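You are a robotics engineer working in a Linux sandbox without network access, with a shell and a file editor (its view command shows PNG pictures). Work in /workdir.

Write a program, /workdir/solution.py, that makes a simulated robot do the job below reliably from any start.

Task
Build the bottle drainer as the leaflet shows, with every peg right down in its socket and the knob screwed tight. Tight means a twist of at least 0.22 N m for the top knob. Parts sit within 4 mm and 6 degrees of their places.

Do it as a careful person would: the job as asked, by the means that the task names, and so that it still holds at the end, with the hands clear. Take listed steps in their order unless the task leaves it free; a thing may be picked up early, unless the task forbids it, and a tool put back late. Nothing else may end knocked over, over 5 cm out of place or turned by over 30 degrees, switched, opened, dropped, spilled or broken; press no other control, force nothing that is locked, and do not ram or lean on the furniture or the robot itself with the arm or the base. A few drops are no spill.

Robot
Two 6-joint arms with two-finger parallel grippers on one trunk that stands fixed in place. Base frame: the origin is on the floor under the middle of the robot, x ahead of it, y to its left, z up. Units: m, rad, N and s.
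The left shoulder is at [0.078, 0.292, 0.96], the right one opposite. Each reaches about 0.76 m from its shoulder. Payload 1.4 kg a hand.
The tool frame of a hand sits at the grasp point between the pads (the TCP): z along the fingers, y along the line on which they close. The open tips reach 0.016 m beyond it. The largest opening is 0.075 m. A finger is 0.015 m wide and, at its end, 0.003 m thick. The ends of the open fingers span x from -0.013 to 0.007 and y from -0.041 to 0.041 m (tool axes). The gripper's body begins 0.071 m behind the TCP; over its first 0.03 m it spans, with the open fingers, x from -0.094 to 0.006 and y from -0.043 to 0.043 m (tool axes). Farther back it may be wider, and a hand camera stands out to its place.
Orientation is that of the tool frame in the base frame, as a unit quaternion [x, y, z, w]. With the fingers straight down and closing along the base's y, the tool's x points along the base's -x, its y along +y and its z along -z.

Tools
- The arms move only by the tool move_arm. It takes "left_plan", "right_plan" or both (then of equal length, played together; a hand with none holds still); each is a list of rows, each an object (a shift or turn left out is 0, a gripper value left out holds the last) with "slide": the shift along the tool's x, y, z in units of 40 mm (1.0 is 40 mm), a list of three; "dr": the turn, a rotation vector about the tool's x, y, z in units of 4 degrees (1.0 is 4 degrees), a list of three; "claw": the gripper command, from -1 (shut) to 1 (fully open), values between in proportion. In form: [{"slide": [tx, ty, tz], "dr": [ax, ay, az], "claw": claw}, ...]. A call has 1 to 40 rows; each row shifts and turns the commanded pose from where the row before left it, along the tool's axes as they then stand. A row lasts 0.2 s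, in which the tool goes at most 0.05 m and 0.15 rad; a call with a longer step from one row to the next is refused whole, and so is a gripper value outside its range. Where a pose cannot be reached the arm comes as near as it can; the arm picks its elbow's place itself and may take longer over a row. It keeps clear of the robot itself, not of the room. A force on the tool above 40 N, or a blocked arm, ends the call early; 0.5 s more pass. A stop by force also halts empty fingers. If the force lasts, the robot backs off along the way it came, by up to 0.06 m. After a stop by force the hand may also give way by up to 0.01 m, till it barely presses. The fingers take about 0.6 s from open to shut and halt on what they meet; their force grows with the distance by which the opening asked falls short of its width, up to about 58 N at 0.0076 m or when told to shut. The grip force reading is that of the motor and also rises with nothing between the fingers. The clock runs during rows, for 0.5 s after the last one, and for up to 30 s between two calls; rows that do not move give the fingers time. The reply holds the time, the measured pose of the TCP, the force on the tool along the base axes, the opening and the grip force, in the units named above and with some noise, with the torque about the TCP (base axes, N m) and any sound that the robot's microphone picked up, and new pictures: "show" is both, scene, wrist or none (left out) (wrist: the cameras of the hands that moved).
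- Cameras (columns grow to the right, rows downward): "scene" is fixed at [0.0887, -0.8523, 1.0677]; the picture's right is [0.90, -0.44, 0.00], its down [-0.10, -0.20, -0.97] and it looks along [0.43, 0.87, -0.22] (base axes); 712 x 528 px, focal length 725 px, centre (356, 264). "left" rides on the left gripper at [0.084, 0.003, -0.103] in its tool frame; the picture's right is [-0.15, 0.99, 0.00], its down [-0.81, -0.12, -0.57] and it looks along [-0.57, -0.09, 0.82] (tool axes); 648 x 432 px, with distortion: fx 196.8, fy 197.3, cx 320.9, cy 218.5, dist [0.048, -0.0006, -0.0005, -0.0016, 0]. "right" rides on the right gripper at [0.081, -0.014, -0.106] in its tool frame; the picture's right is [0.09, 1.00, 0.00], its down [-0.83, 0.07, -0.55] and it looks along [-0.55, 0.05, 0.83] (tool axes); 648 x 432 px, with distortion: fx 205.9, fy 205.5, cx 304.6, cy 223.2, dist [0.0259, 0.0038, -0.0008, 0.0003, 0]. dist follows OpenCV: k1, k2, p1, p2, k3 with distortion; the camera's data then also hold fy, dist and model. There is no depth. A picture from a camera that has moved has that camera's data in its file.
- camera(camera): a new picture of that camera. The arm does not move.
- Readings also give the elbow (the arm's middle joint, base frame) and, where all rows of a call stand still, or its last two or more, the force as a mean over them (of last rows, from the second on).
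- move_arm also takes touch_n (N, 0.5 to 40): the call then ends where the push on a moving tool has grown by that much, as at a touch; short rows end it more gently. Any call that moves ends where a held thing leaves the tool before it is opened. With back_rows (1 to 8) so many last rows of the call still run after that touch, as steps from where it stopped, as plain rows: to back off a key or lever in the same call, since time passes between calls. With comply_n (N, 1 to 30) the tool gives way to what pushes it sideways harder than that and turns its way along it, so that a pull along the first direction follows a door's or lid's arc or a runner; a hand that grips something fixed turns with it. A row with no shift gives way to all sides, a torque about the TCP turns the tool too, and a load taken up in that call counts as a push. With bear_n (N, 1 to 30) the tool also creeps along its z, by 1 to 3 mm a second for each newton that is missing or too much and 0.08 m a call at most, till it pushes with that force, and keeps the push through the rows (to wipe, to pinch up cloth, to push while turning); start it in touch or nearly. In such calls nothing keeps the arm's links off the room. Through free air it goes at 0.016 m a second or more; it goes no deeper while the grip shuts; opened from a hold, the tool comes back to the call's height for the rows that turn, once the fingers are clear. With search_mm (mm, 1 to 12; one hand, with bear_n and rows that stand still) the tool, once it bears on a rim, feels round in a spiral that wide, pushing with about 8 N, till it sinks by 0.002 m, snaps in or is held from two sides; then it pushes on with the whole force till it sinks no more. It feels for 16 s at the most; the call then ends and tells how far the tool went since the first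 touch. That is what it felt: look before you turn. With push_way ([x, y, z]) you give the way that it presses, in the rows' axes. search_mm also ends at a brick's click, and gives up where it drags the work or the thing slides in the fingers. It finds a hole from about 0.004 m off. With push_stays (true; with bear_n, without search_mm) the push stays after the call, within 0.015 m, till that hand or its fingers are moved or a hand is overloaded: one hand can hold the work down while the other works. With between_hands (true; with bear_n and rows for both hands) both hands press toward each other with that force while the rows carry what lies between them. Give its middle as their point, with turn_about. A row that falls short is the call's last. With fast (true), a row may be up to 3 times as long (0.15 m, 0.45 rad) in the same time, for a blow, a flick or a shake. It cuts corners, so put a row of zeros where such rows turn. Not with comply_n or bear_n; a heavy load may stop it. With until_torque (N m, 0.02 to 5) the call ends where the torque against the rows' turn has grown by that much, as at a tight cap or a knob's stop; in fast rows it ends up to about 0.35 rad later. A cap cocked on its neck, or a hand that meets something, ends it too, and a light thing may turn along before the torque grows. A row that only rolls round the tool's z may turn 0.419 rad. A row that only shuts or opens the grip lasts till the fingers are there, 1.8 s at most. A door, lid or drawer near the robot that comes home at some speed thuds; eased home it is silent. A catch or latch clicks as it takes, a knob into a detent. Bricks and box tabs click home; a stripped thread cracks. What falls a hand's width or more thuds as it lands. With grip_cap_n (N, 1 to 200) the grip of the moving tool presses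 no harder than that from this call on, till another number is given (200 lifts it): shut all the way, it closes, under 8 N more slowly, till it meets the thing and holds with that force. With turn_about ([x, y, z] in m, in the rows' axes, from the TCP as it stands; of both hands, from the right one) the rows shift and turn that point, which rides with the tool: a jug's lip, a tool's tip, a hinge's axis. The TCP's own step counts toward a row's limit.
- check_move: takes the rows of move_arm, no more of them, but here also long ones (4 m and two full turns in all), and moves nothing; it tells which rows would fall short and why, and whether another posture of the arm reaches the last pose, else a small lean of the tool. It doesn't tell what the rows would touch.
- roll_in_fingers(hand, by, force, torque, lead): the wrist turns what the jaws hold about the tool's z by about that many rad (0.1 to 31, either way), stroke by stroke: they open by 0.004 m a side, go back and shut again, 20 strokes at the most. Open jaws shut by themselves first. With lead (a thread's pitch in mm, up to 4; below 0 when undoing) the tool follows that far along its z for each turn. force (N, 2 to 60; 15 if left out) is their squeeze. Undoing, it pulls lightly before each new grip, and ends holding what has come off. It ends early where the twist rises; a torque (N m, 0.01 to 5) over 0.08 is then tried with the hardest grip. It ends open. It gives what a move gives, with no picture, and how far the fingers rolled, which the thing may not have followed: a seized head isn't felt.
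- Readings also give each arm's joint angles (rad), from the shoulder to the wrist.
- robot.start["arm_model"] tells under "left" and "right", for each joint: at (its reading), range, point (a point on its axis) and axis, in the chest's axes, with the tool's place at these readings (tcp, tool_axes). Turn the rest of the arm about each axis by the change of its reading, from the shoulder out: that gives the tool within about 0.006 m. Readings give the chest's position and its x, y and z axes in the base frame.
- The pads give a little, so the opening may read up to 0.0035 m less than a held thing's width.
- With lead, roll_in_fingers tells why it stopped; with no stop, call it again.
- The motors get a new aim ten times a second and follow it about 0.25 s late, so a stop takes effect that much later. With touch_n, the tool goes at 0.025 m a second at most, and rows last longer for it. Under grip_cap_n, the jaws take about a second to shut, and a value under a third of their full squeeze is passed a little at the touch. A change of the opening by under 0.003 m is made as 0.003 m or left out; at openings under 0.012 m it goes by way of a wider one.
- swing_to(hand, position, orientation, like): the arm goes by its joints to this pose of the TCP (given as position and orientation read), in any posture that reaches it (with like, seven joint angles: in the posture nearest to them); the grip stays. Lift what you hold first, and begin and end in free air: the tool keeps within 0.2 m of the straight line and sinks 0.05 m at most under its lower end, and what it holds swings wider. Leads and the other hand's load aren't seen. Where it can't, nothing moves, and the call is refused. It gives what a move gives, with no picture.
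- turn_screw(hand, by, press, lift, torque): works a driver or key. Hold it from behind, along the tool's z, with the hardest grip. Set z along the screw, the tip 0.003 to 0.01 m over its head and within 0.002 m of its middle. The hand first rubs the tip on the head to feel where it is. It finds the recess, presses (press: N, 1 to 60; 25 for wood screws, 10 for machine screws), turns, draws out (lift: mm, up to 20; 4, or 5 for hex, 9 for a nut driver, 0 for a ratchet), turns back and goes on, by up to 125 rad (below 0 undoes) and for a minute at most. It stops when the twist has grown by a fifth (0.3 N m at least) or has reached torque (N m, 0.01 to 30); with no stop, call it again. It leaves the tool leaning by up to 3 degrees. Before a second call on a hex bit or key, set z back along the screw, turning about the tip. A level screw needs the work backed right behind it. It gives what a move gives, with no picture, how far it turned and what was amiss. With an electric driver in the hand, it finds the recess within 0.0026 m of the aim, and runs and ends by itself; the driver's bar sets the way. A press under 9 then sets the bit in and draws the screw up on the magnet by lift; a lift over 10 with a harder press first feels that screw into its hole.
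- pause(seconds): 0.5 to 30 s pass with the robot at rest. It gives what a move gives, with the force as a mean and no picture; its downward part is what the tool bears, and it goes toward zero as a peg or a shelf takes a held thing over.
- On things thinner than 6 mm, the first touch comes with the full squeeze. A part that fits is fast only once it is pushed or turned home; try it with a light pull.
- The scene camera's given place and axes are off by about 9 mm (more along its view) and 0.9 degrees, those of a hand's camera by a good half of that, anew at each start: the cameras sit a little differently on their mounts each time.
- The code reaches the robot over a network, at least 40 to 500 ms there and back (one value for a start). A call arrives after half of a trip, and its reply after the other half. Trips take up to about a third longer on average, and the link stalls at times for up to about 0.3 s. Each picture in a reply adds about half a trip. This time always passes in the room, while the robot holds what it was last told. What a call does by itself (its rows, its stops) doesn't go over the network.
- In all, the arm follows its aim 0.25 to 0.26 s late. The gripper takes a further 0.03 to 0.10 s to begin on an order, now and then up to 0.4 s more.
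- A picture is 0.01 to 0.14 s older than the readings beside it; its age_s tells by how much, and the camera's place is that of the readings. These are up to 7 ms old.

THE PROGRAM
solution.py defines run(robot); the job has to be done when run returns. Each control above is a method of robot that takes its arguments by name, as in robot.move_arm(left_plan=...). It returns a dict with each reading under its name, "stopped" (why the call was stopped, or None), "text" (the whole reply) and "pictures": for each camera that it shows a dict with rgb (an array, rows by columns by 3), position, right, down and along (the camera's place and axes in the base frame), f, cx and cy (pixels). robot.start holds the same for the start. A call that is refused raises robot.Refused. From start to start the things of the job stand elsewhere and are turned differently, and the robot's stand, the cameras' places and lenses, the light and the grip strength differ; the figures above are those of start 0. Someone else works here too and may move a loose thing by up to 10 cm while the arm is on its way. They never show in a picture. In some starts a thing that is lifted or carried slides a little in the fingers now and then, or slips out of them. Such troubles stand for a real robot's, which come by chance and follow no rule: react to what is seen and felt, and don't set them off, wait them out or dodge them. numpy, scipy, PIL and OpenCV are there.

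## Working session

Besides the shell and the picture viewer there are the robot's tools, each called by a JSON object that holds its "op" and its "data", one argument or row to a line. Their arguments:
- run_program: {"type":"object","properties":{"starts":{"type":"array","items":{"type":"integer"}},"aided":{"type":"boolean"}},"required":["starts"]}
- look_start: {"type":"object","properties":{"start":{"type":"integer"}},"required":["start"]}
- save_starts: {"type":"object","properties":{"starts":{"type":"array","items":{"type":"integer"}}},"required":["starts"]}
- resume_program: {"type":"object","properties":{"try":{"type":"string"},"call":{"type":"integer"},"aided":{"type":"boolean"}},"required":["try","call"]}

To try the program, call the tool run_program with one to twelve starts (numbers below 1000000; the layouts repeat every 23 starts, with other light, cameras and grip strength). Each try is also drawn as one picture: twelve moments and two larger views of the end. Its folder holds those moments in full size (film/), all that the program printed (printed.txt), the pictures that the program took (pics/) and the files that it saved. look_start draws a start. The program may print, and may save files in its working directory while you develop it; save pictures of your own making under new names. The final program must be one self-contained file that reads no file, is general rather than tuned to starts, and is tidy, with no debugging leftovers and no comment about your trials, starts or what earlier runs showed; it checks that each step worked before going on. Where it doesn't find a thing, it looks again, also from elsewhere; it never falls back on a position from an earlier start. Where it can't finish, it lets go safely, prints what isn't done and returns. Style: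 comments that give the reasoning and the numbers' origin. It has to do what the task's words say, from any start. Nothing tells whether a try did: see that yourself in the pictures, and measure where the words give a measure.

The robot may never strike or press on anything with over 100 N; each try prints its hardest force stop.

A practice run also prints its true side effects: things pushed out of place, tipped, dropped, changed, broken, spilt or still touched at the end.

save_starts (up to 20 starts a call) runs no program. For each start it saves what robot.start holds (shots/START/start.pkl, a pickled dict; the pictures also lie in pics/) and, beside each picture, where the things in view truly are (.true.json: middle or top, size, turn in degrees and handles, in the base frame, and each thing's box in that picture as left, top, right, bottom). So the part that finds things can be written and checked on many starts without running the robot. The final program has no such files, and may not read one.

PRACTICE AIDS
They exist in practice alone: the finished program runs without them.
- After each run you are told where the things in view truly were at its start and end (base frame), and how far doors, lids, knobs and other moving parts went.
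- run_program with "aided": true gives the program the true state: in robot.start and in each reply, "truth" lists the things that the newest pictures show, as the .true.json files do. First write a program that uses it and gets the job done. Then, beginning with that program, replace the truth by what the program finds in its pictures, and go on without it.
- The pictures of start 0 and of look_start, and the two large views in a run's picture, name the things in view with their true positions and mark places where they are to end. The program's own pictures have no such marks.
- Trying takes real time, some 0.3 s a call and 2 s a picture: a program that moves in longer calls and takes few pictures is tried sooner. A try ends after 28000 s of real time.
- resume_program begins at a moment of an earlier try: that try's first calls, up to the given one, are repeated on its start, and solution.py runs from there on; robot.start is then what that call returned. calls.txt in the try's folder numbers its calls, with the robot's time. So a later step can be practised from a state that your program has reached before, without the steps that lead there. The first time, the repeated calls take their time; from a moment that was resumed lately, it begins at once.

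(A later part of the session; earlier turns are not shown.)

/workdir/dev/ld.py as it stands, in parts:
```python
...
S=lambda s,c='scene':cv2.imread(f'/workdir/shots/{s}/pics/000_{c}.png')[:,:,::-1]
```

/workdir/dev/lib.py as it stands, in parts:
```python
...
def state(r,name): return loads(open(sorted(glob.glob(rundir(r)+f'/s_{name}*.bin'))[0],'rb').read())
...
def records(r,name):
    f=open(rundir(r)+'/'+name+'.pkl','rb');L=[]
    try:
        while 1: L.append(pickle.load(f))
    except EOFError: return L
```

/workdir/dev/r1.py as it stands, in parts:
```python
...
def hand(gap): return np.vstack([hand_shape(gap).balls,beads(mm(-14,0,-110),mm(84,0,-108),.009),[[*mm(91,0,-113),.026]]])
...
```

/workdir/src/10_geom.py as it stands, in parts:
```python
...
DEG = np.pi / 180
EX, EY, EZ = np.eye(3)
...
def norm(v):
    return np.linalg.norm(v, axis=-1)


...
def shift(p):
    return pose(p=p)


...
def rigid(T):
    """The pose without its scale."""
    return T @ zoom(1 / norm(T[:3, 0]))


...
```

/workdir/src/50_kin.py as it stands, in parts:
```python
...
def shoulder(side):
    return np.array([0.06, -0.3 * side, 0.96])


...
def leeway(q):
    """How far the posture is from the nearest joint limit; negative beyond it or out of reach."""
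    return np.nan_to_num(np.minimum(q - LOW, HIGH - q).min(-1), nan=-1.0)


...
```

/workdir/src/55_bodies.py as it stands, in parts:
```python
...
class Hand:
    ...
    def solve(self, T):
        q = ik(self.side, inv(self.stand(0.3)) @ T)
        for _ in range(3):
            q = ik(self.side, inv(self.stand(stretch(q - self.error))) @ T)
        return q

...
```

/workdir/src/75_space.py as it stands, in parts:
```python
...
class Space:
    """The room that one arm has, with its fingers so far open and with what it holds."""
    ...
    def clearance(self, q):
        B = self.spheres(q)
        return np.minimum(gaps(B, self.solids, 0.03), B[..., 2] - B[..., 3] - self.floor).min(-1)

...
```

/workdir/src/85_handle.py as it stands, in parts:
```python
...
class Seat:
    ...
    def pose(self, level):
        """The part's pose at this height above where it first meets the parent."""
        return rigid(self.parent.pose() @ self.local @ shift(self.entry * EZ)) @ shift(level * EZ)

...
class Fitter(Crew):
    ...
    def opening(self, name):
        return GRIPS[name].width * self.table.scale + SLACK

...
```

```bash
cd /workdir && cat src/85_handle.py dev/x5.py dev/dbg.py dev/build.py dev/v.sh dev/ed.py dev/lib.py
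```

```text
# ---------------------------------------------------------------- taking and fitting parts

WAYS = np.arange(30, 390, 15) * DEG     # the ways round a part; every fourth has the pads on a hexagon's flats

# How each part is taken: the height of the grasp point, its width there, its weight in N, and the
# least, best and greatest pitch of the hand against its axis. A pitched hand lets the post pass
# the gripper's body and gives the camera a view from the side.
Grip = collections.namedtuple('Grip', 'height width weight pitches')
GRIPS = {'peg': Grip(99 * MM, 13 * MM, 0.15, (10, 20, 70)),
         'spacer': Grip(45 * MM, 32 * MM, 0.3, (30, 45, 65)),
         'knob': Grip(24 * MM, 33.4 * MM, 0.3, (15, 35, 70)),
         'dish': Grip(178 * MM, 16 * MM, 0.0, (25, 40, 70)),
         **{name: Grip(48 * MM, 28 * MM, 1.8, (30, 50, 65)) for name in MOUTHS}}
SLACK = 15 * MM         # how much wider than a part the fingers open
ABOVE = 45 * MM         # from this far above its grasp the hand comes straight down


class Seat:
    """Where a part belongs: its pose on the parent, and how far above that it first meets the parent."""

    def __init__(self, name, parent, local, entry):
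        self.name, self.parent, self.local, self.entry = name, parent, local, entry
        self.period = 4 if name in MOUTHS else 1        # of the ways round, every so many fit
        self.part = None

    def pose(self, level):
        """The part's pose at this height above where it first meets the parent."""
        return rigid(self.parent.pose() @ self.local @ shift(self.entry * EZ)) @ shift(level * EZ)

    @property
    def depth(self):
        return self.entry * norm(self.parent.pose()[:3, 0])

    def offset(self, thing):
        """Where a part's foot is, seen from where it first meets the parent."""
        return apply(inv(self.pose(0)), thing.pose()[:3, 3])

    def push(self, force):
        T = self.pose(0)
        return wrench(-force * T[:3, 2], T[:3, 3])

    def costs(self, space, grips):
        """For each grip (the hand's pose on the part), turned in 24 steps, how hard it is to fit the part."""
        levels = np.array([self.pose(z) for z in (0, 30 * MM, -min(self.depth, 42 * MM))])
        return space.cost(levels @ hinge(2, WAYS - WAYS[0])[:, None] @ grips[:, None, None], 2.5 * MM)


class Fitter(Crew):
    """Takes parts and fits them to their seats."""

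    def opening(self, name):
        return GRIPS[name].width * self.table.scale + SLACK

    def grips(self, name):
        """The hand's poses on a part, by kind and by way round, and what speaks against each."""
        least, best, most = GRIPS[name].pitches
        # Holding a broad part with only the fingers' ends gains some reach.
        pitch, short = np.array(list(itertools.product(
            range(least, most + 1, 5), (0, 1) if GRIPS[name].width > 20 * MM else (0,)))).T[..., None]
        poses = shift(GRIPS[name].height * self.table.scale * EZ) @ slant(WAYS, pitch * DEG)
        poses[..., 3] -= 9 * MM * short[..., None] * poses[..., 2]
        askew = {'dish': (0, np.inf, np.inf, np.inf), **dict.fromkeys(MOUTHS, (0, 1.5, np.inf, 1.5))}.get(name, 0)
        return poses, ((pitch - best) / 30) ** 2 + 0.7 * short + np.resize(askew, len(WAYS))

    def options(self, arm, things, seats):
        """The cheapest way for an arm to bring one of these things to each seat: cost, arm, thing, grip, seat."""
        (grips, against), opening = self.grips(things[0].name), self.opening(things[0].name)
        lifts = np.array([shift(z * EZ) for z in (0, ABOVE / 2, ABOVE)])
        taking = against + [Space(self.scene, arm, opening, [t], alone=True).cost(lifts @ rigid(t.pose()) @ grips[:, :, None])
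                            for t in things]
        space = Space(self.scene, arm, opening, things, alone=True)
        for seat in seats:
            fitting = seat.costs(space, grips[:, 0]).reshape(len(grips), -1, seat.period).min(1)
            cost = taking + np.tile(fitting, len(WAYS) // seat.period)
            k, i, j = np.unravel_index(cost.argmin(), cost.shape)
            log(2, '   option', arm.name, round(cost.min(), 2), 'pitch', round(np.arccos(-grips[i, j, 2, 2]) / DEG), 'kind', i, 'way', j, 'take', round(taking[k, i, j], 2), seat.pose(0)[:2, 2])
            yield cost.min(), arm, things[k], grips[i, j], seat

    def grasp(self, arm, thing, grip, way_in=EZ):
        """Comes down on a thing, guided by the hand's camera, and shuts the fingers on it."""
        def hand_at(lift):
            return shift(lift * way_in) @ rigid(thing.pose()) @ grip

        def check():
            planned = hand_at(0)
            view = self.look(arm)
            if self.scene.root(thing).lost or self.scene.shows(view, thing) is False \
                    or norm((hand_at(0) - planned)[:3, 3]) > 10 * MM:
                raise Trouble(f'the {thing.name} is not where it was')

        self.park(self.other(arm))
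        self.go(arm, arm.hand.solve(hand_at(ABOVE)), self.opening(thing.name))
        check()
        arm.way_out = arm.hand.pose()
        for _ in range(4):
            arm.slide(hand_at(0), free=True)
            check()
            log(1, '   at grasp', ((inv(hand_at(0)) @ arm.hand.pose())[:3, 3] * 1e3).round(1))
            if norm((hand_at(0) - arm.hand.pose())[:3, 3]) < 3.5 * MM:
                break
            arm.slide(hand_at(12 * MM), free=True)
        else:
            raise Trouble(f'the hand does not settle on the {thing.name}')
        self.shut(arm, thing)

    def shut(self, arm, thing):
        arm.jaws(0)
        log(1, '   shut', arm.hand.gap, round(GRIPS[thing.name].width * self.table.scale, 4))
        if not self.holds(arm, thing):
            raise Trouble(f'the fingers missed the {thing.name}')

    def holds(self, arm, thing):
        # The pads give by up to 3.5 mm, and a hub is 4 mm wider over its corners.
        return abs(arm.hand.gap - GRIPS[thing.name].width * self.table.scale) < 5 * MM

    def take(self, arm, thing, grip, way_out=EZ):
        self.grasp(arm, thing, grip, way_out)
        root = self.scene.root(thing)
        thing.pass_to(arm.hand)
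        # Shutting fingers bring a part to their middle and set its axis along their pads.
        T, point = thing.local, GRIPS[thing.name].height * self.table.scale * EZ
        R = swing(T[:3, 2], T[:3, 2] * [1, 0, 1]) @ T[:3, :3]
        thing.local = pose(R, apply(T, point) * [1, 0, 1] - R @ point)
        thing.loosen(np.r_[mm(0.5, 0.5, 0.3), 0.6 * DEG, 2 * DEG, 0.6 * DEG], pivot=np.zeros(3))
        self.scene.belief.loosen(thing.at, np.r_[0, 0, 0, 4 * DEG * R[:, 2]][:, None] * (thing.name in MOUTHS))
        if root is not thing:
            root.loosen(spread(2, 0, 0, 2))
        arm.bear(GRIPS[thing.name].weight * self.table.scale ** 3)
        arm.way_out = shift(ABOVE * way_out) @ arm.hand.pose()
        self.back_off(arm)
        self.watch(arm, thing)

    def watch(self, arm, thing):
        """Looks how a part sits in the fingers, and at whatever else is in view."""
        if not self.holds(arm, thing):
            raise Trouble(f'the {thing.name} slipped out of the fingers')
        thing.loosen(np.r_[mm(0.2, 0.1, 0.2), 0.1 * DEG, 1.5 * DEG, 0.1 * DEG], pivot=np.zeros(3))
        return self.look(arm)

    def enter(self, arm, thing, seat):
        """Brings a held part over its seat, lines it up by eye and leads it in.

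        The arm comes to rest a millimetre or two off, by chance, so a part that lands on the rim is
        lifted and tried again. Gives a function that tells the hand's pose for each level of the part.
        """
        def hand_at(level, twist=0.0):
            return seat.pose(level) @ turn((way + twist) * EZ) @ inv(thing.in_parent())

        def sinks(level, twist=0.0):
            arm.slide(hand_at(level, twist), 2.5 * MM)
            log(1, '   in', (seat.offset(thing) * 1e3).round(1), (rotvec(inv(seat.pose(0) @ turn(way * EZ)) @ rigid(thing.pose())) / DEG).round(1), arm.force)
            return seat.offset(thing)[2] < level + 3.5 * MM and norm(seat.offset(thing)[:2]) < 4.5 * MM

        space = Space(self.scene, arm, self.opening(thing.name), [thing])
        cost = seat.costs(space, inv(thing.in_parent())[None])[0, ::seat.period]
        if np.isinf(cost.min()):
            raise Trouble(f"the {thing.name} can't be fitted as it sits in the fingers")
        way = WAYS[cost.argmin() * seat.period] - WAYS[0]
        self.park(self.other(arm))
        self.go(arm, arm.hand.solve(hand_at(30 * MM)))
        self.watch(arm, thing)
        log(1, '   at 30', (seat.offset(thing) * 1e3).round(1))
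        arm.way_out = hand_at(30 * MM)
        for attempt in range(8):
            arm.slide(hand_at(10 * MM), 4 * MM, free=True)
            if attempt % 2 == 0:
                self.scene.root(seat.parent).loosen(spread(1, 0, 0, 1) * (attempt > 0))
                self.watch(arm, thing)
            log(1, '   at 10', (seat.offset(thing) * 1e3).round(1))
            if sinks(-8 * MM) or thing.name == 'knob':
                break
        else:
            raise Trouble(f'the {thing.name} does not go in')
        if thing.name in MOUTHS:
            taper = (HEX_TOP - POST) * self.table.scale
            for twist in (0, 0, 4, -4, 8, -8, 13, -13, 19, -19):
                if sinks(taper - 8 * MM, twist * DEG):
                    way += twist * DEG
                    break
                sinks(taper + 10 * MM)
            else:
                raise Trouble(f'the {thing.name} does not pass onto the hexagon')
        return hand_at

    def press_home(self, arm, thing, seat, hand_at):
        """Pushes a peg in, harder and harder, till it is down and goes no farther."""
        level = seat.offset(thing)[2]
        if level > 7 * MM - seat.depth:
            arm.slide(hand_at(5 * MM - seat.depth), 3 * MM, wrenches=seat.push(4))
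        # The 3 mm add up to 10 N to the force; from about 30 N on the peg pivots between the pads.
        for force in (7, 10, 13, 16, 19, 22):
            level = seat.offset(thing)[2]
            arm.slide(hand_at(level - 3 * MM), MM, wrenches=seat.push(force))
            log(1, '   push', force, (seat.offset(thing) * 1e3).round(1), round(seat.depth * 1e3, 1), (arm.force @ seat.pose(0)[:3, :3]).round(1))
            if norm(seat.offset(thing)[:2]) > 7 * MM:
                break
            if force > 7 and level - MM < seat.offset(thing)[2] < 2.5 * MM - seat.depth:
                break

    def lower(self, arm, thing, seat, hand_at):
        """Leads a part down the post as far as the open hand has room."""
        levels = np.linspace(-30 * MM, -seat.depth, 50)
        q = arm.hand.solve(np.array([hand_at(level) for level in levels]))
        space = Space(self.scene, arm, self.opening(thing.name), [thing])
        barred = (arm.hand.leeway(q) < 0.03) | ~(space.clearance(np.nan_to_num(q)) > 4 * MM)
        arm.slide(hand_at(levels[max(0, np.argmax(np.r_[barred, True]) - 1)]))
        log(1, '   lowered', (seat.offset(thing) * 1e3).round(1), round(seat.depth * 1e3, 1), arm.force)

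    def release(self, arm, thing, seat):
        """Lets a part go in its seat and draws the hand off it."""
        T, axis = inv(seat.pose(0)) @ rigid(thing.pose()), seat.pose(0)[:3, 2]
        yaw = np.arctan2(T[1, 0], T[0, 0])
        arm.bear(0)
        arm.jaws(self.opening(thing.name))
        seat.part = thing
        thing.put(seat.parent, seat.local @ turn((yaw - wrap(yaw, 60 * DEG)) * EZ), np.zeros(6))
        self.scene.belief.loosen(thing.at, adjoint(pose(seat.local[:3, :3])) * spread(0.3, 4, 0.7, 2.5 * (thing.name in MOUTHS)))
        self.scene.root(thing).loosen(spread(1.5, 0, 0, 1.5))
        arm.way_out = shift(max(ABOVE, -20 * MM - T[2, 3]) * axis) @ arm.hand.pose()
        self.look(arm)
        log(1, '   proud', round((seat.offset(thing)[2] + seat.depth) * 1e3, 1))
        compare(self)
        self.back_off(arm)
def run(robot):
    c=Fitter(Spy(robot));t0=time.time();S=c.scene
    try:
        c.wake();c.survey();c.find_key();compare(c,0);keep(c,'key')
        seats=[Seat('peg',S.green,M@shift(-SOCKET*EZ),SOCKET) for M in MOUTHS['green hub']]
        c.stack={t:Seat(t.name,S.dish,shift((BOSS+k*STACK)*EZ),POST-BOSS-k*STACK) for k,t in enumerate([S.green,S.spacer,S.red,S.knob])}
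        for i,t in enumerate([S.green,0,0,0,S.spacer,S.red,S.knob]):
            things,ss=([t],[c.stack[t]]) if t else ([p for p in S.pegs if p.parent in S.racks],[s for s in seats if not s.part])
            cost,arm,thing,grip,seat=min((o for a in c.arms for o in c.options(a,things,ss)),key=lambda o:o[0])
            c.take(arm,thing,grip);compare(c)
            if t is S.knob: keep(c,'knob');break
            at=c.enter(arm,thing,seat);compare(c)
            (c.lower if t else c.press_home)(arm,thing,seat,at)
            c.release(arm,thing,seat);keep(c,'p%d'%i)
    except Exception: log(0,traceback.format_exc()[-700:])
    log(0,'real',time.time()-t0,time.process_time())
# development only: printing and overlays
import pickle, time, sys, traceback, zlib, base64
np.set_printoptions(suppress=True, linewidth=200, precision=3)
DBG = dict(shots=0, level=0, n=0, calls=0, t=0, truth=[], file=None, save=True, states=True)
def log(level, *a):
    if DBG['file']: print(*a, file=DBG['file'], flush=True)
    if level <= DBG['level']: print(*a)
def overlay(scene, view, k=1.5, text=''):
    im = cv2.resize((255*(view.rgb/255.)**.8).astype(np.uint8), None, fx=k, fy=k, interpolation=cv2.INTER_CUBIC)
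    if scene.known():
        o = Outline(view, scene.known(), scene.hiders(view))
        if len(o.px):
            tr = Fit.match(*view.edges_near(o.px, o.normal, o.dark, 2), np.zeros(len(o.px)), .9)[1]
            keep = np.diff(np.r_[0, np.cumsum(o.weight)//1]) > 0
            for p, t in zip(o.px[keep], tr[keep]):
                q = ((p+.5)*k-.5)*8
                cv2.circle(im, (int(q[0]), int(q[1])), 5, (0, 255, 255) if t > .35 else (255, 0, 255), -1, cv2.LINE_AA, 3)
    im = np.ascontiguousarray(im[::-1, ::-1])
    cv2.putText(im, str(text), (5, 25), 0, 0.7, (255, 255, 0), 2)
    return im
class Pick(pickle.Pickler):
    def persistent_id(s, o):
        if isinstance(o, Spy): return 'robot'
        if isinstance(o, Shape):
            for k, v in [*SHAPES.items(), ('keyed', KEYED_DISH)]:
                if v is o: return 'shape:' + k
        if isinstance(o, type) and o.__module__ == Shape.__module__: return 'class:' + o.__name__
def dumps(o):
    import io; f = io.BytesIO(); Pick(f, 2).dump(o); return zlib.compress(f.getvalue(), 1)
def loads(b, robot=None):
    import io
    class Un(pickle.Unpickler):
        def persistent_load(s, i):
            if i == 'robot': return robot
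            k, n = i.split(':')
            return globals()[n] if k == 'class' else {**SHAPES, 'keyed': KEYED_DISH}[n]
    return Un(io.BytesIO(zlib.decompress(b))).load()
def trace(crew, arm, view, T0):
    S = crew.scene; DBG['n'] += 1; E = inv(T0) @ arm.hand.pose()
    who = '<'.join(f.name for f in traceback.extract_stack()[-2:-6:-1] if f.name not in ('look', 'run', '<module>', '_run_code'))
    rep = ' '.join('%s%s %.2f/%d' % (t.name[:3], '!' * t.lost, S.support(view, t), S.tally(view, t)[1]) for t in S.things if t in view.report and (t.name != 'peg' or t.parent not in S.racks))
    log(1, 'P%d c%d t%.0f' % (DBG['n'], DBG['calls'], DBG['t']), arm.name, who, (E[:3, 3]*1e3).round(1), rep, 'z %.4f s %.3f' % (S.table.height, S.table.scale))
    for t in S.things:
        if t.parent is arm.hand: log(1, '   in hand', (t.in_parent()[:3, 3]*1e3).round(1), t.in_parent()[:3, 2], 'x', (S.belief.x[t.at]*1e3).round(1), 'gap', arm.hand.gap)
    if DBG['save']:
        with open('views.pkl', 'ab') as f: pickle.dump(dict(n=DBG['n'], shot=view.shot, arm=arm.name, state=[(a.hand.motors, a.hand.drive, a.hand.gap) for a in crew.arms], T=view.camera.pose(), who=who), f)
        cv2.imwrite('o%03d.jpg' % DBG['n'], overlay(S, view, 1.5, '%d %s %s' % (DBG['n'], arm.name[0], who))[..., ::-1], [1, 85])
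def keep(crew, name):
    if DBG['states']: open('s_%s_c%d.bin' % (name, DBG['calls']), 'wb').write(dumps(crew))
_view_init = View.__init__
def _init(s, picture, camera):
    _view_init(s, picture, camera); s.shot = DBG['shots']
View.__init__ = _init
class Spy:
    def __init__(s, robot):
        s.r = robot; s.start = robot.start; s.Refused = robot.Refused; DBG['file'] = open('dbg.txt', 'w'); DBG['truth'] = robot.start.get('truth', [])
        with open('calls.pkl', 'wb') as f: pickle.dump(('start', {**s.start, 'pictures': {c: {k: v for k, v in p.items() if k != 'rgb'} for c, p in (s.start.get('pictures') or {}).items()}}), f)
    def __getattr__(s, n):
        def call(**kw):
            DBG['calls'] += 1
            r = getattr(s.r, n)(**kw); DBG['t'] = r.get('time', DBG['t'])
            if n != 'camera': DBG['last'] = r
            else: DBG['shots'] += 1
            with open('calls.pkl', 'ab') as f: pickle.dump((n, {**r, 'pictures': {c: {k: v for k, v in p.items() if k != 'rgb'} for c, p in (r.get('pictures') or {}).items()}}), f)
            if r.get('truth'): DBG['truth'] = r['truth']
            odd = [l for l in r['text'].split('\n') if l and not l.startswith(('time', 'left', 'right', 'chest'))]
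            if odd and n != 'camera': log(1, '   >>', n, DBG['calls'], odd)
            return r
        return call
NAMES = {'drip dish': 'dish', 'wooden spacer': 'spacer', 'top knob': 'knob', 'drainer peg': 'peg', 'peg block': 'rack'}
def compare(crew, level=1):
    out = []
    for t in DBG['truth']:
        n = NAMES.get(t['name'], t['name']); c = [x for x in crew.scene.known() if x.name == n]
        if not c: continue
        mid = lambda x: apply(x.pose(), EZ * {'peg': .0575, 'dish': .1015, 'knob': .017, 'rack': .014}.get(n, .0275))
        x = min(c, key=lambda x: norm(mid(x) - t['centre']))
        if n == 'peg' and x.parent in crew.scene.racks and norm(mid(x) - t['centre']) < .012: continue
        out.append('%s %s' % (n[:3], ((mid(x) - t['centre']) * 1e3).round(1)) + (' %.1f' % wrap(np.arctan2(*x.pose()[1::-1, 0]) / DEG - t.get('yaw', 0), 60) if n in ('dish', *MOUTHS) else ''))
    log(level, '   vs truth', '; '.join(out))
# build.py final | build.py dev [experiment.py] [state.bin]
import sys,glob,re,base64
src=''.join(open(f).read().rstrip('\n')+'\n\n\n' for f in sorted(glob.glob('/workdir/src/[0-9]*.py'))).rstrip('\n')+'\n'
if sys.argv[1]=='final':
    src=''.join(l for l in src.splitlines(True) if not re.match(r'\s*(log|trace|keep|compare)\(',l) and not l.rstrip().endswith('# dev'))
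else:
    src+='\n\n'+open('/workdir/dev/dbg.py').read()
    if len(sys.argv)>3: src+='\nSTATE=base64.b64decode(%r)\n'%base64.b64encode(open(sys.argv[3],'rb').read())
    if len(sys.argv)>2: src+='\n\n'+open(sys.argv[2]).read()
compile(src,'solution.py','exec')
open('/workdir/solution.py','w').write(src)
print(len(src.splitlines()),'lines')
#!/bin/bash
# v.sh run fromP toP [extra exclude]
sed -n "/^P$2 /,/^P$3 /p" /workdir/runs/${1/_/_start}/dbg.txt | grep -v -E "cand|LAG|option|key |fingers 0${4:+|$4}" | sed 's/ z 0\..*//; s/  */ /g; s/\[ /[/g; s/\. / /g; s/ \]/]/g' | cut -c1-${W:-150}
import glob
def edit(n,*pairs):
    p=glob.glob(f'/workdir/src/{n}*.py')[0] if n[0].isdigit() else '/workdir/dev/'+n;s=open(p).read()
    for a,b in zip(pairs[::2],pairs[1::2]):
        if isinstance(a,tuple):
            i=s.index(a[0]);j=s.index(a[1],i+1) if a[1] else len(s);s=s[:i]+b+s[j:]
        else:
            assert s.count(a)==1,(s.count(a),a);s=s.replace(a,b)
    open(p,'w').write(s)
import glob,sys,pickle,json,time
for f in sorted(glob.glob('/workdir/src/[0-9]*.py')): exec(compile(open(f).read(),f,'exec'))
from ld import *
np.set_printoptions(suppress=True,linewidth=200,precision=3)
def truth(s):
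    th={}
    for s2 in (s%23,s%23+23):
      for f in glob.glob(f'/workdir/shots/{s2}/pics/000_*.true.json'):
        for t in json.load(open(f))['things']: th.setdefault((t['name'],tuple(np.round(t['centre'][:2],3))),t)
      if len(th)>=16: break
    return list(th.values())
def layout(s):
    T=truth(s);d=[t for t in T if 'dish' in t['name']][0];sc=(d['size'][0]+d['size'][2])/.435;zt=d['foot_top_z'][0]
    L={}
    for t in T:
        n={'drip dish':'dish','wooden spacer':'spacer','top knob':'knob'}.get(t['name'],t['name'])
        if n in SHAPES: L[n]=pose(rot(EZ*t['yaw']*DEG),t['centre'][:2]+[zt])
    Q=np.array([t['centre'] for t in T if 'drainer peg' in t['name']])
    for sg in(1,-1):
        q=Q[Q[:,1]*sg>0][:,:2]
        u,s_,vt=np.linalg.svd(q-q.mean(0));L['rack%d'%sg]=pose(rot(EZ*np.arctan2(vt[1,1],vt[1,0])),[*q.mean(0),zt])
    return L,sc,zt
exec(open('/workdir/dev/dbg.py').read())
def truth(s):
    th={}
    for f in glob.glob(f'/workdir/shots/{s}/pics/000_*.true.json'):
        for t in json.load(open(f))['things']: th[(t['name'],tuple(t['centre']))]=t
    return list(th.values())
def rundir(r): return glob.glob('/workdir/runs/'+r.replace('_','_start'))[0]
def state(r,name): return loads(open(sorted(glob.glob(rundir(r)+f'/s_{name}*.bin'))[0],'rb').read())
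def picture(r,n):
    f=sorted(glob.glob(rundir(r)+'/pics/*.png'),key=lambda f:int(f.split('/')[-1].split('_')[0]))[n+2];p=json.load(open(f[:-3]+'json'));p['rgb']=cv2.imread(f)[:,:,::-1];return p

def records(r,name):
    f=open(rundir(r)+'/'+name+'.pkl','rb');L=[]
    try:
        while 1: L.append(pickle.load(f))
    except EOFError: return L
```

```bash
cd /workdir && ls runs/015_start6 | head -30; wc runs/015_start*/printed.txt; grep -n option runs/015_start*/printed.txt; tail -15 runs/015_start1/printed.txt | cut -c1-220
```

```text
calls.pkl
calls.txt
dbg.txt
film
film.png
o001.jpg
o002.jpg
o003.jpg
o004.jpg
o005.jpg
o006.jpg
o007.jpg
o008.jpg
o009.jpg
o010.jpg
o011.jpg
o012.jpg
o013.jpg
o014.jpg
o015.jpg
o016.jpg
o017.jpg
o018.jpg
o019.jpg
o020.jpg
o021.jpg
o022.jpg
o023.jpg
o024.jpg
o025.jpg
  19   95  817 runs/015_start1/printed.txt
  19   93  810 runs/015_start6/printed.txt
  38  188 1627 total
    ~~~~~~^^^^^^^^^^^^^^^^
  File "solution.py", line 1652, in take
    self.grasp(arm, thing, grip, way_out)
    ~~~~~~~~~~^^^^^^^^^^^^^^^^^^^^^^^^^^^
  File "solution.py", line 1631, in grasp
    arm.slide(hand_at(0), free=True)
    ~~~~~~~~~^^^^^^^^^^^^^^^^^^^^^^^
  File "solution.py", line 1310, in slide
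    self.play(self.line(T, step), **how)
              ~~~~~~~~~^^^^^^^^^
  File "solution.py", line 1306, in line
    raise Trouble(f"the way is beyond the {self.name} arm's reach")
<run_path>.Trouble: the way is beyond the right arm's reach

real 91.41159248352051 22.541383122
```

```bash
cd /workdir && grep -n option runs/015_start1/dbg.txt; grep -n option runs/015_start6/dbg.txt | tail -4; echo; dev/v.sh 015_1 21 30; echo; dev/v.sh 015_6 21 99
```

```text
190:   option left inf pitch 30 kind 0 way 0 take inf [-0.    -0.001]
191:   option right 2.33 pitch 60 kind 13 way 0 take 2.14 [-0.    -0.001]
326:   option left 0.36 pitch 45 kind 6 way 21 take 0.06 [-0. -0.]
327:   option right 0.39 pitch 50 kind 8 way 2 take 0.12 [-0. -0.]
358:   option left inf pitch 30 kind 0 way 0 take inf [-0.001 -0.   ]
359:   option right 7.59 pitch 60 kind 13 way 0 take 7.38 [-0.001 -0.   ]

 vs truth dis [1.8 -0.9 0.6] -0.7; gre [2 -1.5 -0.2] -3.2; red [3.3 0.2 -0.4] -1.2; spa [4.2 0.7 -0.1]
 second try True
P22 c30 t89 right check<grasp<take [11.8 -8 -7.3] dis 0.62/45 gre 0.68/357 red 0.54/178 spa 0.58/16 rac 0.79/57
Traceback (most recent call last):
 File "solution.py", line 1852, in run
 c.take(arm,thing,grip);compare(c)
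 ~~~~~~^^^^^^^^^^^^^^^^
 File "solution.py", line 1652, in take
 self.grasp(arm, thing, grip, way_out)
 ~~~~~~~~~~^^^^^^^^^^^^^^^^^^^^^^^^^^^
 File "solution.py", line 1631, in grasp
 arm.slide(hand_at(0), free=True)
 ~~~~~~~~~^^^^^^^^^^^^^^^^^^^^^^^
 File "solution.py", line 1310, in slide
 self.play(self.line(T, step), **how)
 ~~~~~~~~~^^^^^^^^^
 File "solution.py", line 1306, in line
 raise Trouble(f"the way is beyond the {self.name} arm's reach")
<run_path>.Trouble: the way is beyond the right arm's reach

real 91.41159248352051 22.541383122

 vs truth dis [-0.3 0.9 1.7] 1.0; gre [0.5 -0.9 1] 0.8; red [0.3 0.8 1.3] -3.1; spa [-0 2 1.5]
P22 c31 t99 left check<grasp<take [2 -0.7 -0.3] gre 0.69/396 rac 0.81/139
P23 c33 t102 left check<grasp<take [0.4 -0.2 -0.3] gre 0.71/295 rac 0.86/104
 at grasp [5.5 0.7 0.9]
P24 c36 t106 left check<grasp<take [-0.1 -0.3 -0.2] gre 0.73/308 rac 0.80/99
 at grasp [-1.3 -0.9 -0.1]
 shut 0.0279 0.0281
P25 c39 t112 left watch<take [0.1 -0.1 0.2] gre 0.74/298 rac 0.80/114
 in hand [34.2 0.5 33.4] [-0.707 -0.009 -0.707] x [-0.4 0.5 -0.1 -9.5 -2.8 2.7] gap 0.0279
 vs truth dis [-0.5 1.2 1.8] 1.1; gre [-0.3 0.8 2.3] -0.1; red [-0 1.4 1.5] -3.1; spa [-0.4 1.8 1.7]
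P26 c41 t117 left watch<enter [-0.1 0.1 -0.3] dis 0.81/234 gre 0.76/298 red 0.50/104 kno 0.69/42 rac 0.78/180
 in hand [34.2 0.5 33.4] [-0.709 -0.009 -0.706] x [-0.4 0.5 -0 -9.6 -1.3 2.8] gap 0.0279
 at 30 [1.4 4.1 27.4]
P27 c43 t120 left watch<enter [0 -0.1 -0.2] dis 0.82/237 gre 0.75/298 red 0.51/92 kno 0.66/39 rac 0.79/188
 in hand [34.2 0.5 33.4] [-0.708 -0.009 -0.706] x [-0.4 0.5 -0.1 -9.8 -1.5 2.7] gap 0.0279
 at 10 [-1.4 0.3 13.1]
 in [-0.6 -0.8 -5.2] [-0.1 -0.4 0.1] [0.1 -0.5 -1.2]
 in [-0.2 0.3 -23.4] [-0 -0.3 -0] [-0.3 0.1 -0.7]
 in [1.2 1.2 -12.7] [-0.1 0.2 0.1] [-0.9 0.5 -2.5]
 in [0.5 0.4 -24] [0.1 -0.1 -0.1] [0.7 1.4 -1]
 vs truth dis [-0.1 1 2] 0.6; gre [-0.4 1.5 2.6] 0.5; red [0.3 0.8 1.6] -2.7; spa [-0.5 1.8 1.8]
 lowered [-0.7 0.8 -109.5] 173.8 [0.5 0.4 -1.7]
P28 c50 t137 left release [0.5 0.3 0] dis 0.76/614 gre 0.72/375 red 0.50/65 kno 0.64/36 rac 0.94/14 rac 0.77/205
 proud 0.6
 vs truth dis [-0.2 0.6 1.6] 0.7; gre [-0.1 0.6 2] 0.1; red [-0.1 0.5 1.3] -2.6; spa [-0.5 1.6 1.5]
P29 c53 t148 left check<grasp<take [0.3 -0.3 -0] dis 0.71/587 gre 0.67/249 red 0.50/133 spa 0.87/84 kno 0.64/29 rac 0.83/427 rac 0.88/76
P30 c55 t152 left check<grasp<take [0.3 -0.3 -0.1] dis 0.72/632 gre 0.66/266 red 0.50/132 spa 0.86/108 kno 0.64/33 rac 0.82/449 rac 0.80/43
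 at grasp [3.8 1.6 -0.1]
P31 c58 t156 left check<grasp<take [-0.4 1 -0.1] dis 0.72/636 gre 0.68/268 red 0.50/133 spa 0.86/104 kno 0.64/33 rac 0.79/484 rac 0.80/42
 at grasp [-0.6 0.3 -1.2]
 shut 0.0118 0.013
P32 c61 t161 left watch<take [0.5 -0.8 0.4] dis 0.70/592 gre 0.67/250 red 0.49/133 spa 0.87/85 kno 0.64/30 rac 0.81/349 rac 0.86/72 peg 0.94/58
 in hand [41.1 -0.5 90.1] [-0.425 0.004 -0.905] x [0.2 -0.5 -0.3 3.9 5.7 -2.2] gap 0.0118
 vs truth dis [-0.2 1 1.3] -0.2; gre [-0.1 1 1.5] 0.1; red [0 1.1 1] -2.6; peg [0.2 1.2 1.9]; spa [-0.3 1.2 1.4]
P33 c63 t166 left watch<enter [-0 0.5 0] dis 0.72/467 gre 0.67/221 red 0.50/124 kno 0.64/22 rac 0.81/170 rac 0.73/309 peg 0.77/58
 in hand [40.8 -0.5 90.5] [-0.42 0.004 -0.908] x [-0.1 -0.5 0.1 3.6 0.6 -2.2] gap 0.0118
 at 30 [0.2 -0.4 28.9]
P34 c65 t169 left watch<enter [0.2 -0.7 -0] dis 0.69/437 gre 0.62/210 red 0.51/117 kno 0.59/22 rac 0.75/137 rac 0.73/307 peg 0.92/58
 in hand [40.6 -0.4 90.7] [-0.417 0.003 -0.909] x [-0.3 -0.4 0.3 2.7 -2.4 -1.7] gap 0.0118
 at 10 [3 2.4 10.3]
 in [-2 -0.9 -6] [-0.1 -0.3 -0.1] [-1.5 1.6 0.9]
 vs truth dis [-0.2 1.2 1.4] -0.1; gre [-0 1.2 1.5] 2.1; red [0.1 1.1 1] -2.7; peg [0.4 -0.8 2]; spa [-0.1 1.3 1.4]
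 push 7 [-2.8 0.1 -28.9] 30.1 [0.8 -0.8 6.8]
 push 10 [-3.1 0.4 -29.5] 30.1 [1.3 0.2 15.4]
P35 c71 t181 left release [0.1 0.6 -0] dis 0.69/519 gre 0.67/293 red 0.53/81 kno 0.71/21 rac 0.83/114 rac 0.72/323 peg 0.89/72
 proud 1.6
 vs truth dis [-0.4 1.1 1.4] -1.9; gre [-0.3 1.1 1.5] 0.2; red [0.1 1 1] -2.7; peg [-0.2 0.9 2]; spa [-0.1 1.3 1.4]
P36 c75 t198 right check<grasp<take [0.3 0 -0.1] dis 0.60/540 gre 0.57/272 red 0.39/49 spa 0.45/17 kno 0.45/16 rac 0.59/183 rac 0.81/479 peg 0.89/65
P37 c77 t202 right check<grasp<take [0.6 0.3 0] dis 0.61/534 gre 0.58/264 red 0.21/13 kno 0.53/17 rac 0.55/142 rac 0.80/552 peg 0.88/68
 at grasp [0.2 -0.5 0.2]
 shut 0.0118 0.0131
P38 c80 t208 right watch<take [-0.1 -0.1 0.1] dis 0.60/536 gre 0.58/268 red 0.36/90 spa 0.63/19 kno 0.43/15 rac 0.59/187 rac 0.81/427 peg 0.91/66 peg 
 in hand [33.1 -0 92.6] [-0.339 -0.002 -0.941] x [-0.1 -0 -0 -2 -1.1 0.5] gap 0.0118
 vs truth dis [-0 0.5 0.8] -1.5; gre [0.1 0.5 0.9] 0.5; red [0.6 0.6 0.3] -2.8; peg [0.2 0.2 1.7]; peg [0 0.4 1.3]; spa [-0.1 1.1 0.8]
P39 c82 t214 right watch<enter [0.8 -0.7 -0.1] dis 0.60/604 gre 0.54/306 red 0.45/196 spa 0.59/57 rac 0.65/219 peg 0.65/52 peg 0.71/56
 in hand [33.5 -0.4 92.5] [-0.343 0.002 -0.939] x [0.3 -0.4 -0.1 1.6 3.6 -1.1] gap 0.0118
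 at 30 [1.7 -1.2 30.4]
P40 c84 t218 right watch<enter [-0.1 0.7 -0.1] dis 0.60/617 gre 0.52/304 red 0.46/202 spa 0.60/59 rac 0.63/224 peg 0.52/55 peg 0.69/56
 in hand [33.3 -0.4 92.6] [-0.342 0.002 -0.94] x [0.2 -0.4 -0.1 1.7 2.9 -1.2] gap 0.0118
 at 10 [-0.5 -0.8 11.8]
 in [-0.3 0.3 -6.4] [0.2 0 -0.1] [-2.9 -1.3 0.8]
 vs truth dis [-0.3 0.6 0.6] -1.9; gre [0 0.6 0.7] 0.3; red [0.6 0.7 0.1] -2.9; peg [0.4 0.2 1.6]; peg [0.5 -0.2 0.2]; spa [-0.4 1.4 0.7]
 push 7 [-1.3 0 -28.6] 30.1 [0.6 0.1 6.2]
 push 10 [-1.4 -0.1 -29.1] 30.1 [0 0.5 12.9]
P41 c90 t230 right release [0.2 0.3 -0.1] dis 0.64/636 gre 0.57/352 red 0.47/213 spa 0.59/64 rac 0.62/226 peg 0.49/30 peg 0.80/72
 proud 1.2
 vs truth dis [-0.4 0.9 0.6] -1.9; gre [-0.1 0.9 0.6] 0.2; red [0.8 0.7 0.1] -3.0; peg [0.2 0.6 1.5]; peg [0.8 1 0.7]; spa [-0.3 1.4 0.6]
P42 c93 t239 right check<grasp<take [0.2 0.1 0] dis 0.58/470 gre 0.50/234 spa 0.58/67 kno 0.69/16 rac 0.70/181 rac 0.78/373 peg 0.76/17 peg 0.62/48
P43 c95 t243 right check<grasp<take [0.3 -0.1 -0] dis 0.56/529 gre 0.47/270 spa 0.59/43 kno 0.43/7 rac 0.68/197 rac 0.76/377 peg 0.43/38 peg 0.66/60
 at grasp [0.2 -0.6 -2]
 shut 0.0115 0.0131
P44 c98 t248 right watch<take [-0 -0.2 -0.1] dis 0.56/467 gre 0.48/233 red 0.39/38 spa 0.58/66 kno 0.57/13 rac 0.70/181 rac 0.75/321 peg 0.70/17 peg 0
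 in hand [32.9 0.4 94.9] [-0.336 -0.006 -0.942] x [-0.2 0.4 0.2 -5.4 -3 1.9] gap 0.0115
 vs truth dis [-0.7 0.2 0.2] -1.4; gre [-0.4 0.3 0.3] 0.5; red [0.6 0.4 -0.4] -2.9; peg [-0.3 -0.2 1.2]; peg [0.1 1.4 0.5]; peg [0.4 0.3 0.4]; spa [-0
P45 c100 t253 right watch<enter [-0.3 -1.1 -0.1] dis 0.64/553 gre 0.56/309 red 0.39/164 spa 0.64/79 kno 0.65/46 rac 0.61/148 rac 0.89/108 peg 0.83/38 
 in hand [33.1 0.4 94.9] [-0.337 -0.006 -0.941] x [0.1 0.4 0.2 -5.9 -1.9 2.1] gap 0.0115
 at 30 [-0.1 -0.2 31.1]
P46 c102 t257 right watch<enter [0.4 -0 0.2] dis 0.66/550 gre 0.58/288 red 0.40/169 spa 0.67/82 rac 0.61/147 rac 0.94/75 peg 0.70/16 peg 0.69/56 peg 0
 in hand [33 0.2 95] [-0.335 -0.006 -0.942] x [-0.1 0.2 0.3 -5.5 -4.5 1.7] gap 0.0115
 at 10 [0.4 -0.5 8.5]
 in [-0.4 -0.8 -6.1] [0.2 0.1 -0.2] [-2.7 -2.7 3.1]
 vs truth dis [-0.2 0.8 0.1] -1.3; gre [-0 0.9 0.2] 0.5; red [0.8 0.9 -0.4] -3.1; peg [-0.1 -0.6 1.2]; peg [0.4 0.9 -0.3]; peg [0.3 0.5 0.5]; spa [-0.
 push 7 [-1.8 1 -14.4] 30.1 [-0.8 -0 11.7]
 push 10 [-2 0.9 -15.8] 30.1 [-0.8 -0.6 12.9]
 push 13 [-2.3 0.5 -19.6] 30.1 [-0.3 -0.9 13.4]
 push 16 [-2.7 0.3 -25.9] 30.1 [0.2 1.1 12.9]
 push 19 [-3.2 -0.4 -30] 30.1 [-0.8 -0.8 21.2]
 push 22 [-3.6 -0.6 -30.4] 30.1 [0.9 -2.2 28.1]
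P47 c112 t278 right release [0.4 -0.1 0.3] dis 0.65/697 gre 0.58/409 red 0.42/172 spa 0.66/85 rac 0.59/184 rac 0.78/18 peg 0.57/40 peg 0.70/73 peg 0.7
 proud 1.1
 vs truth dis [0.1 1 0.2] -0.3; gre [0.3 0.1 0.3] -0.5; red [1 1 -0.4] -3.1; peg [1.6 0.9 1.3]; peg [1.4 1.5 0.1]; peg [0.9 1.7 0.5]; spa [-0.1 1.1 0.
P48 c116 t293 left check<grasp<take [0.2 -0 -0.1] dis 0.63/493 gre 0.62/281 red 0.46/83 spa 0.86/109 kno 0.55/16 rac 0.75/282 rac 0.72/268 peg 0.69/45
P49 c118 t297 left check<grasp<take [-0.1 -0.8 0.2] dis 0.65/436 gre 0.68/283 red 0.43/37 spa 0.84/80 kno 0.29/6 rac 0.83/161 rac 0.76/255 peg 0.72/51
 at grasp [3.8 0.1 -0.2]
P50 c121 t302 left check<grasp<take [0 0.6 0] dis 0.67/436 gre 0.68/282 red 0.43/41 spa 0.84/75 kno 0.40/5 rac 0.83/168 rac 0.79/255 peg 0.76/50 peg 0
 at grasp [2.8 0 0.3]
 shut 0.0288 0.0321
P51 c124 t307 left watch<take [-0 -0.3 0] dis 0.63/489 gre 0.62/279 red 0.43/82 spa 0.82/56 kno 0.54/15 rac 0.79/274 rac 0.67/268 peg 0.70/45 peg 0.80
 in hand [29.6 0.1 31.2] [-0.711 -0 -0.703] x [0.8 0.1 -0.6 3 8.5 3.6] gap 0.0288
 vs truth dis [0.4 0.8 0.4] -0.3; gre [0.5 -0.1 0.5] -0.4; red [0.7 0.5 -0] -3.1; peg [1.6 0.4 1.5]; peg [0.7 0.8 0.4]; peg [0.9 1 0.8]; spa [1.3 0.5 
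P52 c126 t315 left watch<enter [-0 0.1 0] dis 0.75/432 gre 0.73/212 red 0.50/101 spa 0.85/51 kno 0.66/40 rac 0.78/146 peg 0.88/66
 in hand [30.3 0.2 30.5] [-0.723 -0 -0.69] x [1.4 0.2 -1.2 -10.1 26.1 -9.6] gap 0.0288
 at 30 [1.2 2.3 28.6]
P53 c128 t318 left watch<enter [-0.1 0.8 0.3] dis 0.73/504 gre 0.70/271 red 0.53/81 spa 0.85/51 kno 0.67/37 rac 0.78/158 peg 0.90/71
 in hand [30.4 0.2 30.4] [-0.726 -0 -0.688] x [1.6 0.2 -1.4 -17.8 29.5 -17.4] gap 0.0288
 at 10 [-1.1 1.1 9.5]
 in [-0.2 -1.3 -6.4] [-0.3 -0.4 0.1] [0.7 -0.1 0.4]
 vs truth dis [0.1 0.6 0.3] -0.0; gre [0.2 -0.2 0.5] -0.1; red [0.8 0.1 -0.1] -2.9; peg [1.2 0.2 1.4]; peg [0.5 0.4 0.5]; peg [0.7 0.6 0.8]; spa [2 1.
 lowered [-1 -0.6 -113.4] 118.5 [-1.3 0.4 1.3]
P54 c132 t328 left release [-0.3 -0.2 -0.1] dis 0.76/687 gre 0.72/474 red 0.46/26 spa 0.91/72 kno 0.67/36 rac 0.87/10 rac 0.75/203 peg 0.86/90 peg 0.8
 proud 0.5
 vs truth dis [-0.4 0.8 0.3] 0.0; gre [-0.3 0 0.5] -0.1; red [0.7 -0 -0.1] -2.8; peg [0.8 0.5 1.3]; peg [0.1 0.6 0.5]; peg [0.3 0.9 0.8]; spa [-0.2 0.
P55 c137 t351 right check<grasp<take [1.4 -0.7 -0.4] dis 0.55/38 red 0.66/355 rac 0.77/120
Traceback (most recent call last):
 File "solution.py", line 1852, in run
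 c.take(arm,thing,grip);compare(c)
 ~~~~~~^^^^^^^^^^^^^^^^
 File "solution.py", line 1652, in take
 self.grasp(arm, thing, grip, way_out)
 ~~~~~~~~~~^^^^^^^^^^^^^^^^^^^^^^^^^^^
 File "solution.py", line 1631, in grasp
 arm.slide(hand_at(0), free=True)
 ~~~~~~~~~^^^^^^^^^^^^^^^^^^^^^^^
 File "solution.py", line 1310, in slide
 self.play(self.line(T, step), **how)
 ~~~~~~~~~^^^^^^^^^
 File "solution.py", line 1306, in line
 raise Trouble(f"the way is beyond the {self.name} arm's reach")
<run_path>.Trouble: the way is beyond the right arm's reach

real 437.144410610199 41.12798275
```

```bash
cd /workdir/dev && cat > t1.py <<'E'
from lib import *
import lib
for r,name,th in (('015_1','key','green'),('015_6','p4','red')):
    c=state(r,name);S=c.scene;t=getattr(S,th);arm=c.arms[1]
    print(r,'scale',S.table.scale,'z',S.table.height,'hub',t.pose()[:3,3],'r',norm((t.pose()[:3,3]-shoulder(1))[:2]),'yaw',np.arctan2(*t.pose()[1::-1,0])/DEG,'bearing',np.arctan2(*(t.pose()[:3,3]-shoulder(1))[1::-1])/DEG)
    print('err',arm.hand.error,'foot',S.belief.x[arm.hand.footing]*1e3,'stray',S.belief.x[arm.hand.stray]*1e3)
    grips,against=c.grips(t.name)
    for i in (10,11,12,13,14,15):
        for j in (23,0,1):
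            q=arm.hand.solve(np.array([shift(z*EZ)@rigid(t.pose())@grips[i,j] for z in (0,.045)]))
            sp=Space(S,arm,c.opening(t.name),[t],alone=True)
            print(i,j,(q[0]-arm.hand.error),arm.hand.leeway(q),sp.clearance(np.nan_to_num(q))*1e3)
    V=records(r,'views');print(V[-1]['state'][1][0])
E
OMP_NUM_THREADS=1 python t1.py
```

```text
015_1 scale 1.037200319090332 z 0.7183178408755737 hub [ 0.74  -0.173  0.718] r 0.6918577013842704 yaw 13.82886533431891 bearing 10.616575413279973
err [0.015 0.004 0.012 0.061 0.04  0.061] foot [ 17.505  -1.976  -2.816  -1.548 -23.189   0.   ] stray [-0.    -0.    -0.    -0.     0.     0.001]
10 23 [ 0.118  1.323  0.833  0.004  1.228 -0.276] [0.411 0.399] [18.071 30.   ]
10 0 [ 0.072    nan    nan    nan  0.989 -0.491] [-1. -1.] [30. 30.]
10 1 [ 0.039    nan    nan    nan  0.786 -0.758] [-1. -1.] [30. 30.]
11 23 [ 0.114  1.266  0.927 -0.033  1.224 -0.279] [0.504 0.488] [23.236 30.   ]
11 0 [ 0.064  1.49   0.451  0.309  0.984 -0.497] [ 0.029 -1.   ] [23.409 30.   ]
11 1 [ 0.029    nan    nan    nan  0.779 -0.769] [-1. -1.] [30. 30.]
12 23 [ 0.112  1.275  0.998 -0.203  1.205 -0.252] [0.576 0.583] [ 5.831 30.   ]
12 0 [ 0.062  1.398  0.722  0.037  0.947 -0.448] [0.299 0.303] [ 5.837 30.   ]
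12 1 [ 0.024    nan    nan    nan  0.722 -0.707] [-1. -1.] [30. 30.]
13 23 [ 0.107  1.23   1.074 -0.232  1.2   -0.255] [0.651 0.653] [10.333 30.   ]
13 0 [ 0.054  1.335  0.832 -0.006  0.941 -0.454] [0.409 0.405] [10.342 30.   ]
13 1 [ 0.014    nan    nan    nan  0.714 -0.719] [-1. -1.] [30. 30.]
14 23 [ 0.105  1.259  1.109 -0.387  1.184 -0.226] [0.687 0.708] [-6.259 30.   ]
14 0 [ 0.052  1.349  0.895 -0.182  0.908 -0.399] [0.472 0.494] [-6.25 30.  ]
14 1 [ 0.01     nan    nan    nan  0.661 -0.642] [-1. -1.] [30. 30.]
15 23 [ 0.1    1.218  1.179 -0.415  1.179 -0.229] [0.756 0.773] [-2.453 30.   ]
15 0 [ 0.043  1.304  0.971 -0.21   0.9   -0.405] [0.549 0.564] [-2.443 30.   ]
15 1 [-0.001    nan    nan    nan  0.653 -0.654] [-1. -1.] [30. 30.]
[ 0.051  1.234  0.829  0.077  0.935 -0.456]
015_6 scale 1.0038062061681376 z 0.7255340170390834 hub [ 0.73  -0.055  0.725] r 0.7130906754305855 yaw 12.172413869123744 bearing 20.09203848851835
err [ 0.003 -0.007  0.008 -0.001  0.011  0.005] foot [  1.775   1.12   -0.068  -1.849 -12.536   0.   ] stray [-0. -0. -0. -0.  0. -0.]
10 23 [ 0.325    nan    nan    nan  1.438 -0.085] [-1. -1.] [30. 30.]
10 0 [ 0.279    nan    nan    nan  1.19  -0.273] [-1. -1.] [30. 30.]
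10 1 [ 0.241    nan    nan    nan  0.962 -0.495] [-1. -1.] [30. 30.]
11 23 [ 0.323  1.528  0.386  0.283  1.436 -0.086] [-0.036 -0.175] [-1.023 30.   ]
11 0 [ 0.274    nan    nan    nan  1.186 -0.277] [-1. -1.] [30. 30.]
11 1 [ 0.232    nan    nan    nan  0.956 -0.502] [-1. -1.] [30. 30.]
12 23 [ 0.322  1.466  0.597  0.046  1.429 -0.075] [0.175 0.186] [ 0.104 17.05 ]
12 0 [ 0.271    nan    nan    nan  1.162 -0.244] [-1. -1.] [30. 30.]
12 1 [ 0.228    nan    nan    nan  0.913 -0.449] [-1. -1.] [30. 30.]
13 23 [ 0.32   1.386  0.745 -0.022  1.427 -0.076] [0.323 0.325] [ 4.602 21.554]
13 0 [ 0.265  1.505  0.489  0.161  1.157 -0.248] [0.066 0.061] [ 4.621 30.   ]
13 1 [ 0.22     nan    nan    nan  0.907 -0.456] [-1. -1.] [30. 30.]
14 23 [ 0.319  1.402  0.802 -0.182  1.421 -0.065] [0.38  0.408] [-12.171   4.773]
14 0 [ 0.263  1.493  0.601 -0.032  1.136 -0.211] [0.178 0.216] [-12.153  30.   ]
14 1 [ 0.217    nan    nan    nan  0.869 -0.395] [-1. -1.] [30. 30.]
15 23 [ 0.317  1.343  0.909 -0.231  1.419 -0.065] [0.487 0.507] [-8.369  8.581]
15 0 [ 0.257  1.418  0.741 -0.096  1.13  -0.215] [0.318 0.341] [-8.35 30.  ]
15 1 [ 0.208    nan    nan    nan  0.861 -0.401] [-1. -1.] [30. 30.]
[ 0.265  1.407  0.487  0.242  1.152 -0.251]
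```

```bash
cd /workdir/dev && ls -lt | head -30; ls ../runs; cat x4.py
```

```text
total 6952
-rw-r--r-- 1 agent agent     894 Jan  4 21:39 t1.py
-rw-r--r-- 1 agent agent    1057 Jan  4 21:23 x5.py
drwxr-xr-x 2 agent agent    4096 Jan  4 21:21 src_bak1
-rw-r--r-- 1 agent agent     824 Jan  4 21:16 g5.py
-rw-r--r-- 1 agent agent    1075 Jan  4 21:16 g4.py
-rw-r--r-- 1 agent agent     428 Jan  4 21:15 g3.py
-rw-r--r-- 1 agent agent     930 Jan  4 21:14 g2.py
-rw-r--r-- 1 agent agent     980 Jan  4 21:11 g1.py
-rw-r--r-- 1 agent agent     670 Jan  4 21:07 k7.py
-rw-r--r-- 1 agent agent  253780 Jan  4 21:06 a.jpg
-rw-r--r-- 1 agent agent     585 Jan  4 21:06 k6.py
-rw-r--r-- 1 agent agent     716 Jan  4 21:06 k5.py
-rw-r--r-- 1 agent agent   49933 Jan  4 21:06 cam_014_7.pkl
-rw-r--r-- 1 agent agent   49933 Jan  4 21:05 cam_014_6.pkl
-rw-r--r-- 1 agent agent   49933 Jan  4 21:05 cam_014_5.pkl
-rw-r--r-- 1 agent agent   49933 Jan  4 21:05 cam_014_4.pkl
-rw-r--r-- 1 agent agent   49933 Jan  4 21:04 cam_014_1.pkl
-rw-r--r-- 1 agent agent   49933 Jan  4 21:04 cam_014_3.pkl
-rw-r--r-- 1 agent agent    2530 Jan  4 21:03 k1.py
-rw-r--r-- 1 agent agent     616 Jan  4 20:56 k4.py
-rw-r--r-- 1 agent agent     949 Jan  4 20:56 k3.py
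-rw-r--r-- 1 agent agent    2067 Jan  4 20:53 k2.py
-rw-r--r-- 1 agent agent    1327 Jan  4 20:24 x4.py
-rw-r--r-- 1 agent agent    1858 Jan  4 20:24 lib.py
-rw-r--r-- 1 agent agent    5210 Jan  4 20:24 dbg.py
-rwxr-xr-x 1 agent agent     251 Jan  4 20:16 v.sh
-rw-r--r-- 1 agent agent    2126 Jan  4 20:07 x2.py
-rw-r--r-- 1 agent agent     398 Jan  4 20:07 ed.py
-rw-r--r-- 1 agent agent     333 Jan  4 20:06 t17.py
002_start1
004_start1
005_start10
005_start5
006_start11
006_start2
006_start3
006_start4
007_start1
007_start2
007_start3
008_start4
009_start2
010_start0
011_start0
011_start1
012_start0
013_start0
013_start1
013_start2
014_start1
014_start3
014_start4
014_start5
014_start6
014_start7
015_start1
015_start6
def run(robot):
    c=Fitter(Spy(robot));t0=time.time();S=c.scene;rng=np.random.default_rng(int(robot.start['left_position'][0]*1e4))
    try:
        c.wake();c.survey();c.find_key();compare(c,0);keep(c,'key')
        for a in c.arms:
            c.park(c.other(a));got=[]
            for i in range(16):
                sp=Space(S,a);n=3000
                p=np.c_[rng.uniform(.3,.74,n),-a.side*rng.uniform(-.15,.5,n),S.table.height+rng.uniform(.06,.33,n)]
                d=p-shoulder(a.side);T=slant(np.arctan2(d[:,1],d[:,0])+rng.uniform(-1.1,1.1,n),rng.uniform(0,70,n)*DEG)@hinge(0,rng.normal(0,.25,n));T[:,:3,3]=p
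                T=T[np.isfinite(sp.cost(T[:,None],.022))]
                X=np.array([apply(t.pose(),.04*EZ) for t in S.things[:7] if t.parent and t.name not in('knob','spacer')])
                Y=carry(inv(T@a.camera.mount),np.c_[X,X[:,0]*0]);u=Y[...,0]/Y[...,2];v=Y[...,1]/Y[...,2]
                T=T[((Y[...,2]>.05)&(Y[...,2]<.5)&(abs(u)<1.4)&(v>-.95)&(v<.4)).sum(1)>=3]
                q=a.hand.solve(T);k=norm((q[:,None]-np.array(got))*[1,1,1,1,1,.6]).min(1).argmax() if got else q[:,2].argmin()
                got.append(q[k])
                try: c.go(a,q[k]);c.look(a)
                except Trouble as e: log(1,e)
        keep(c,'end')
    except Exception: log(0,traceback.format_exc()[-700:])
```

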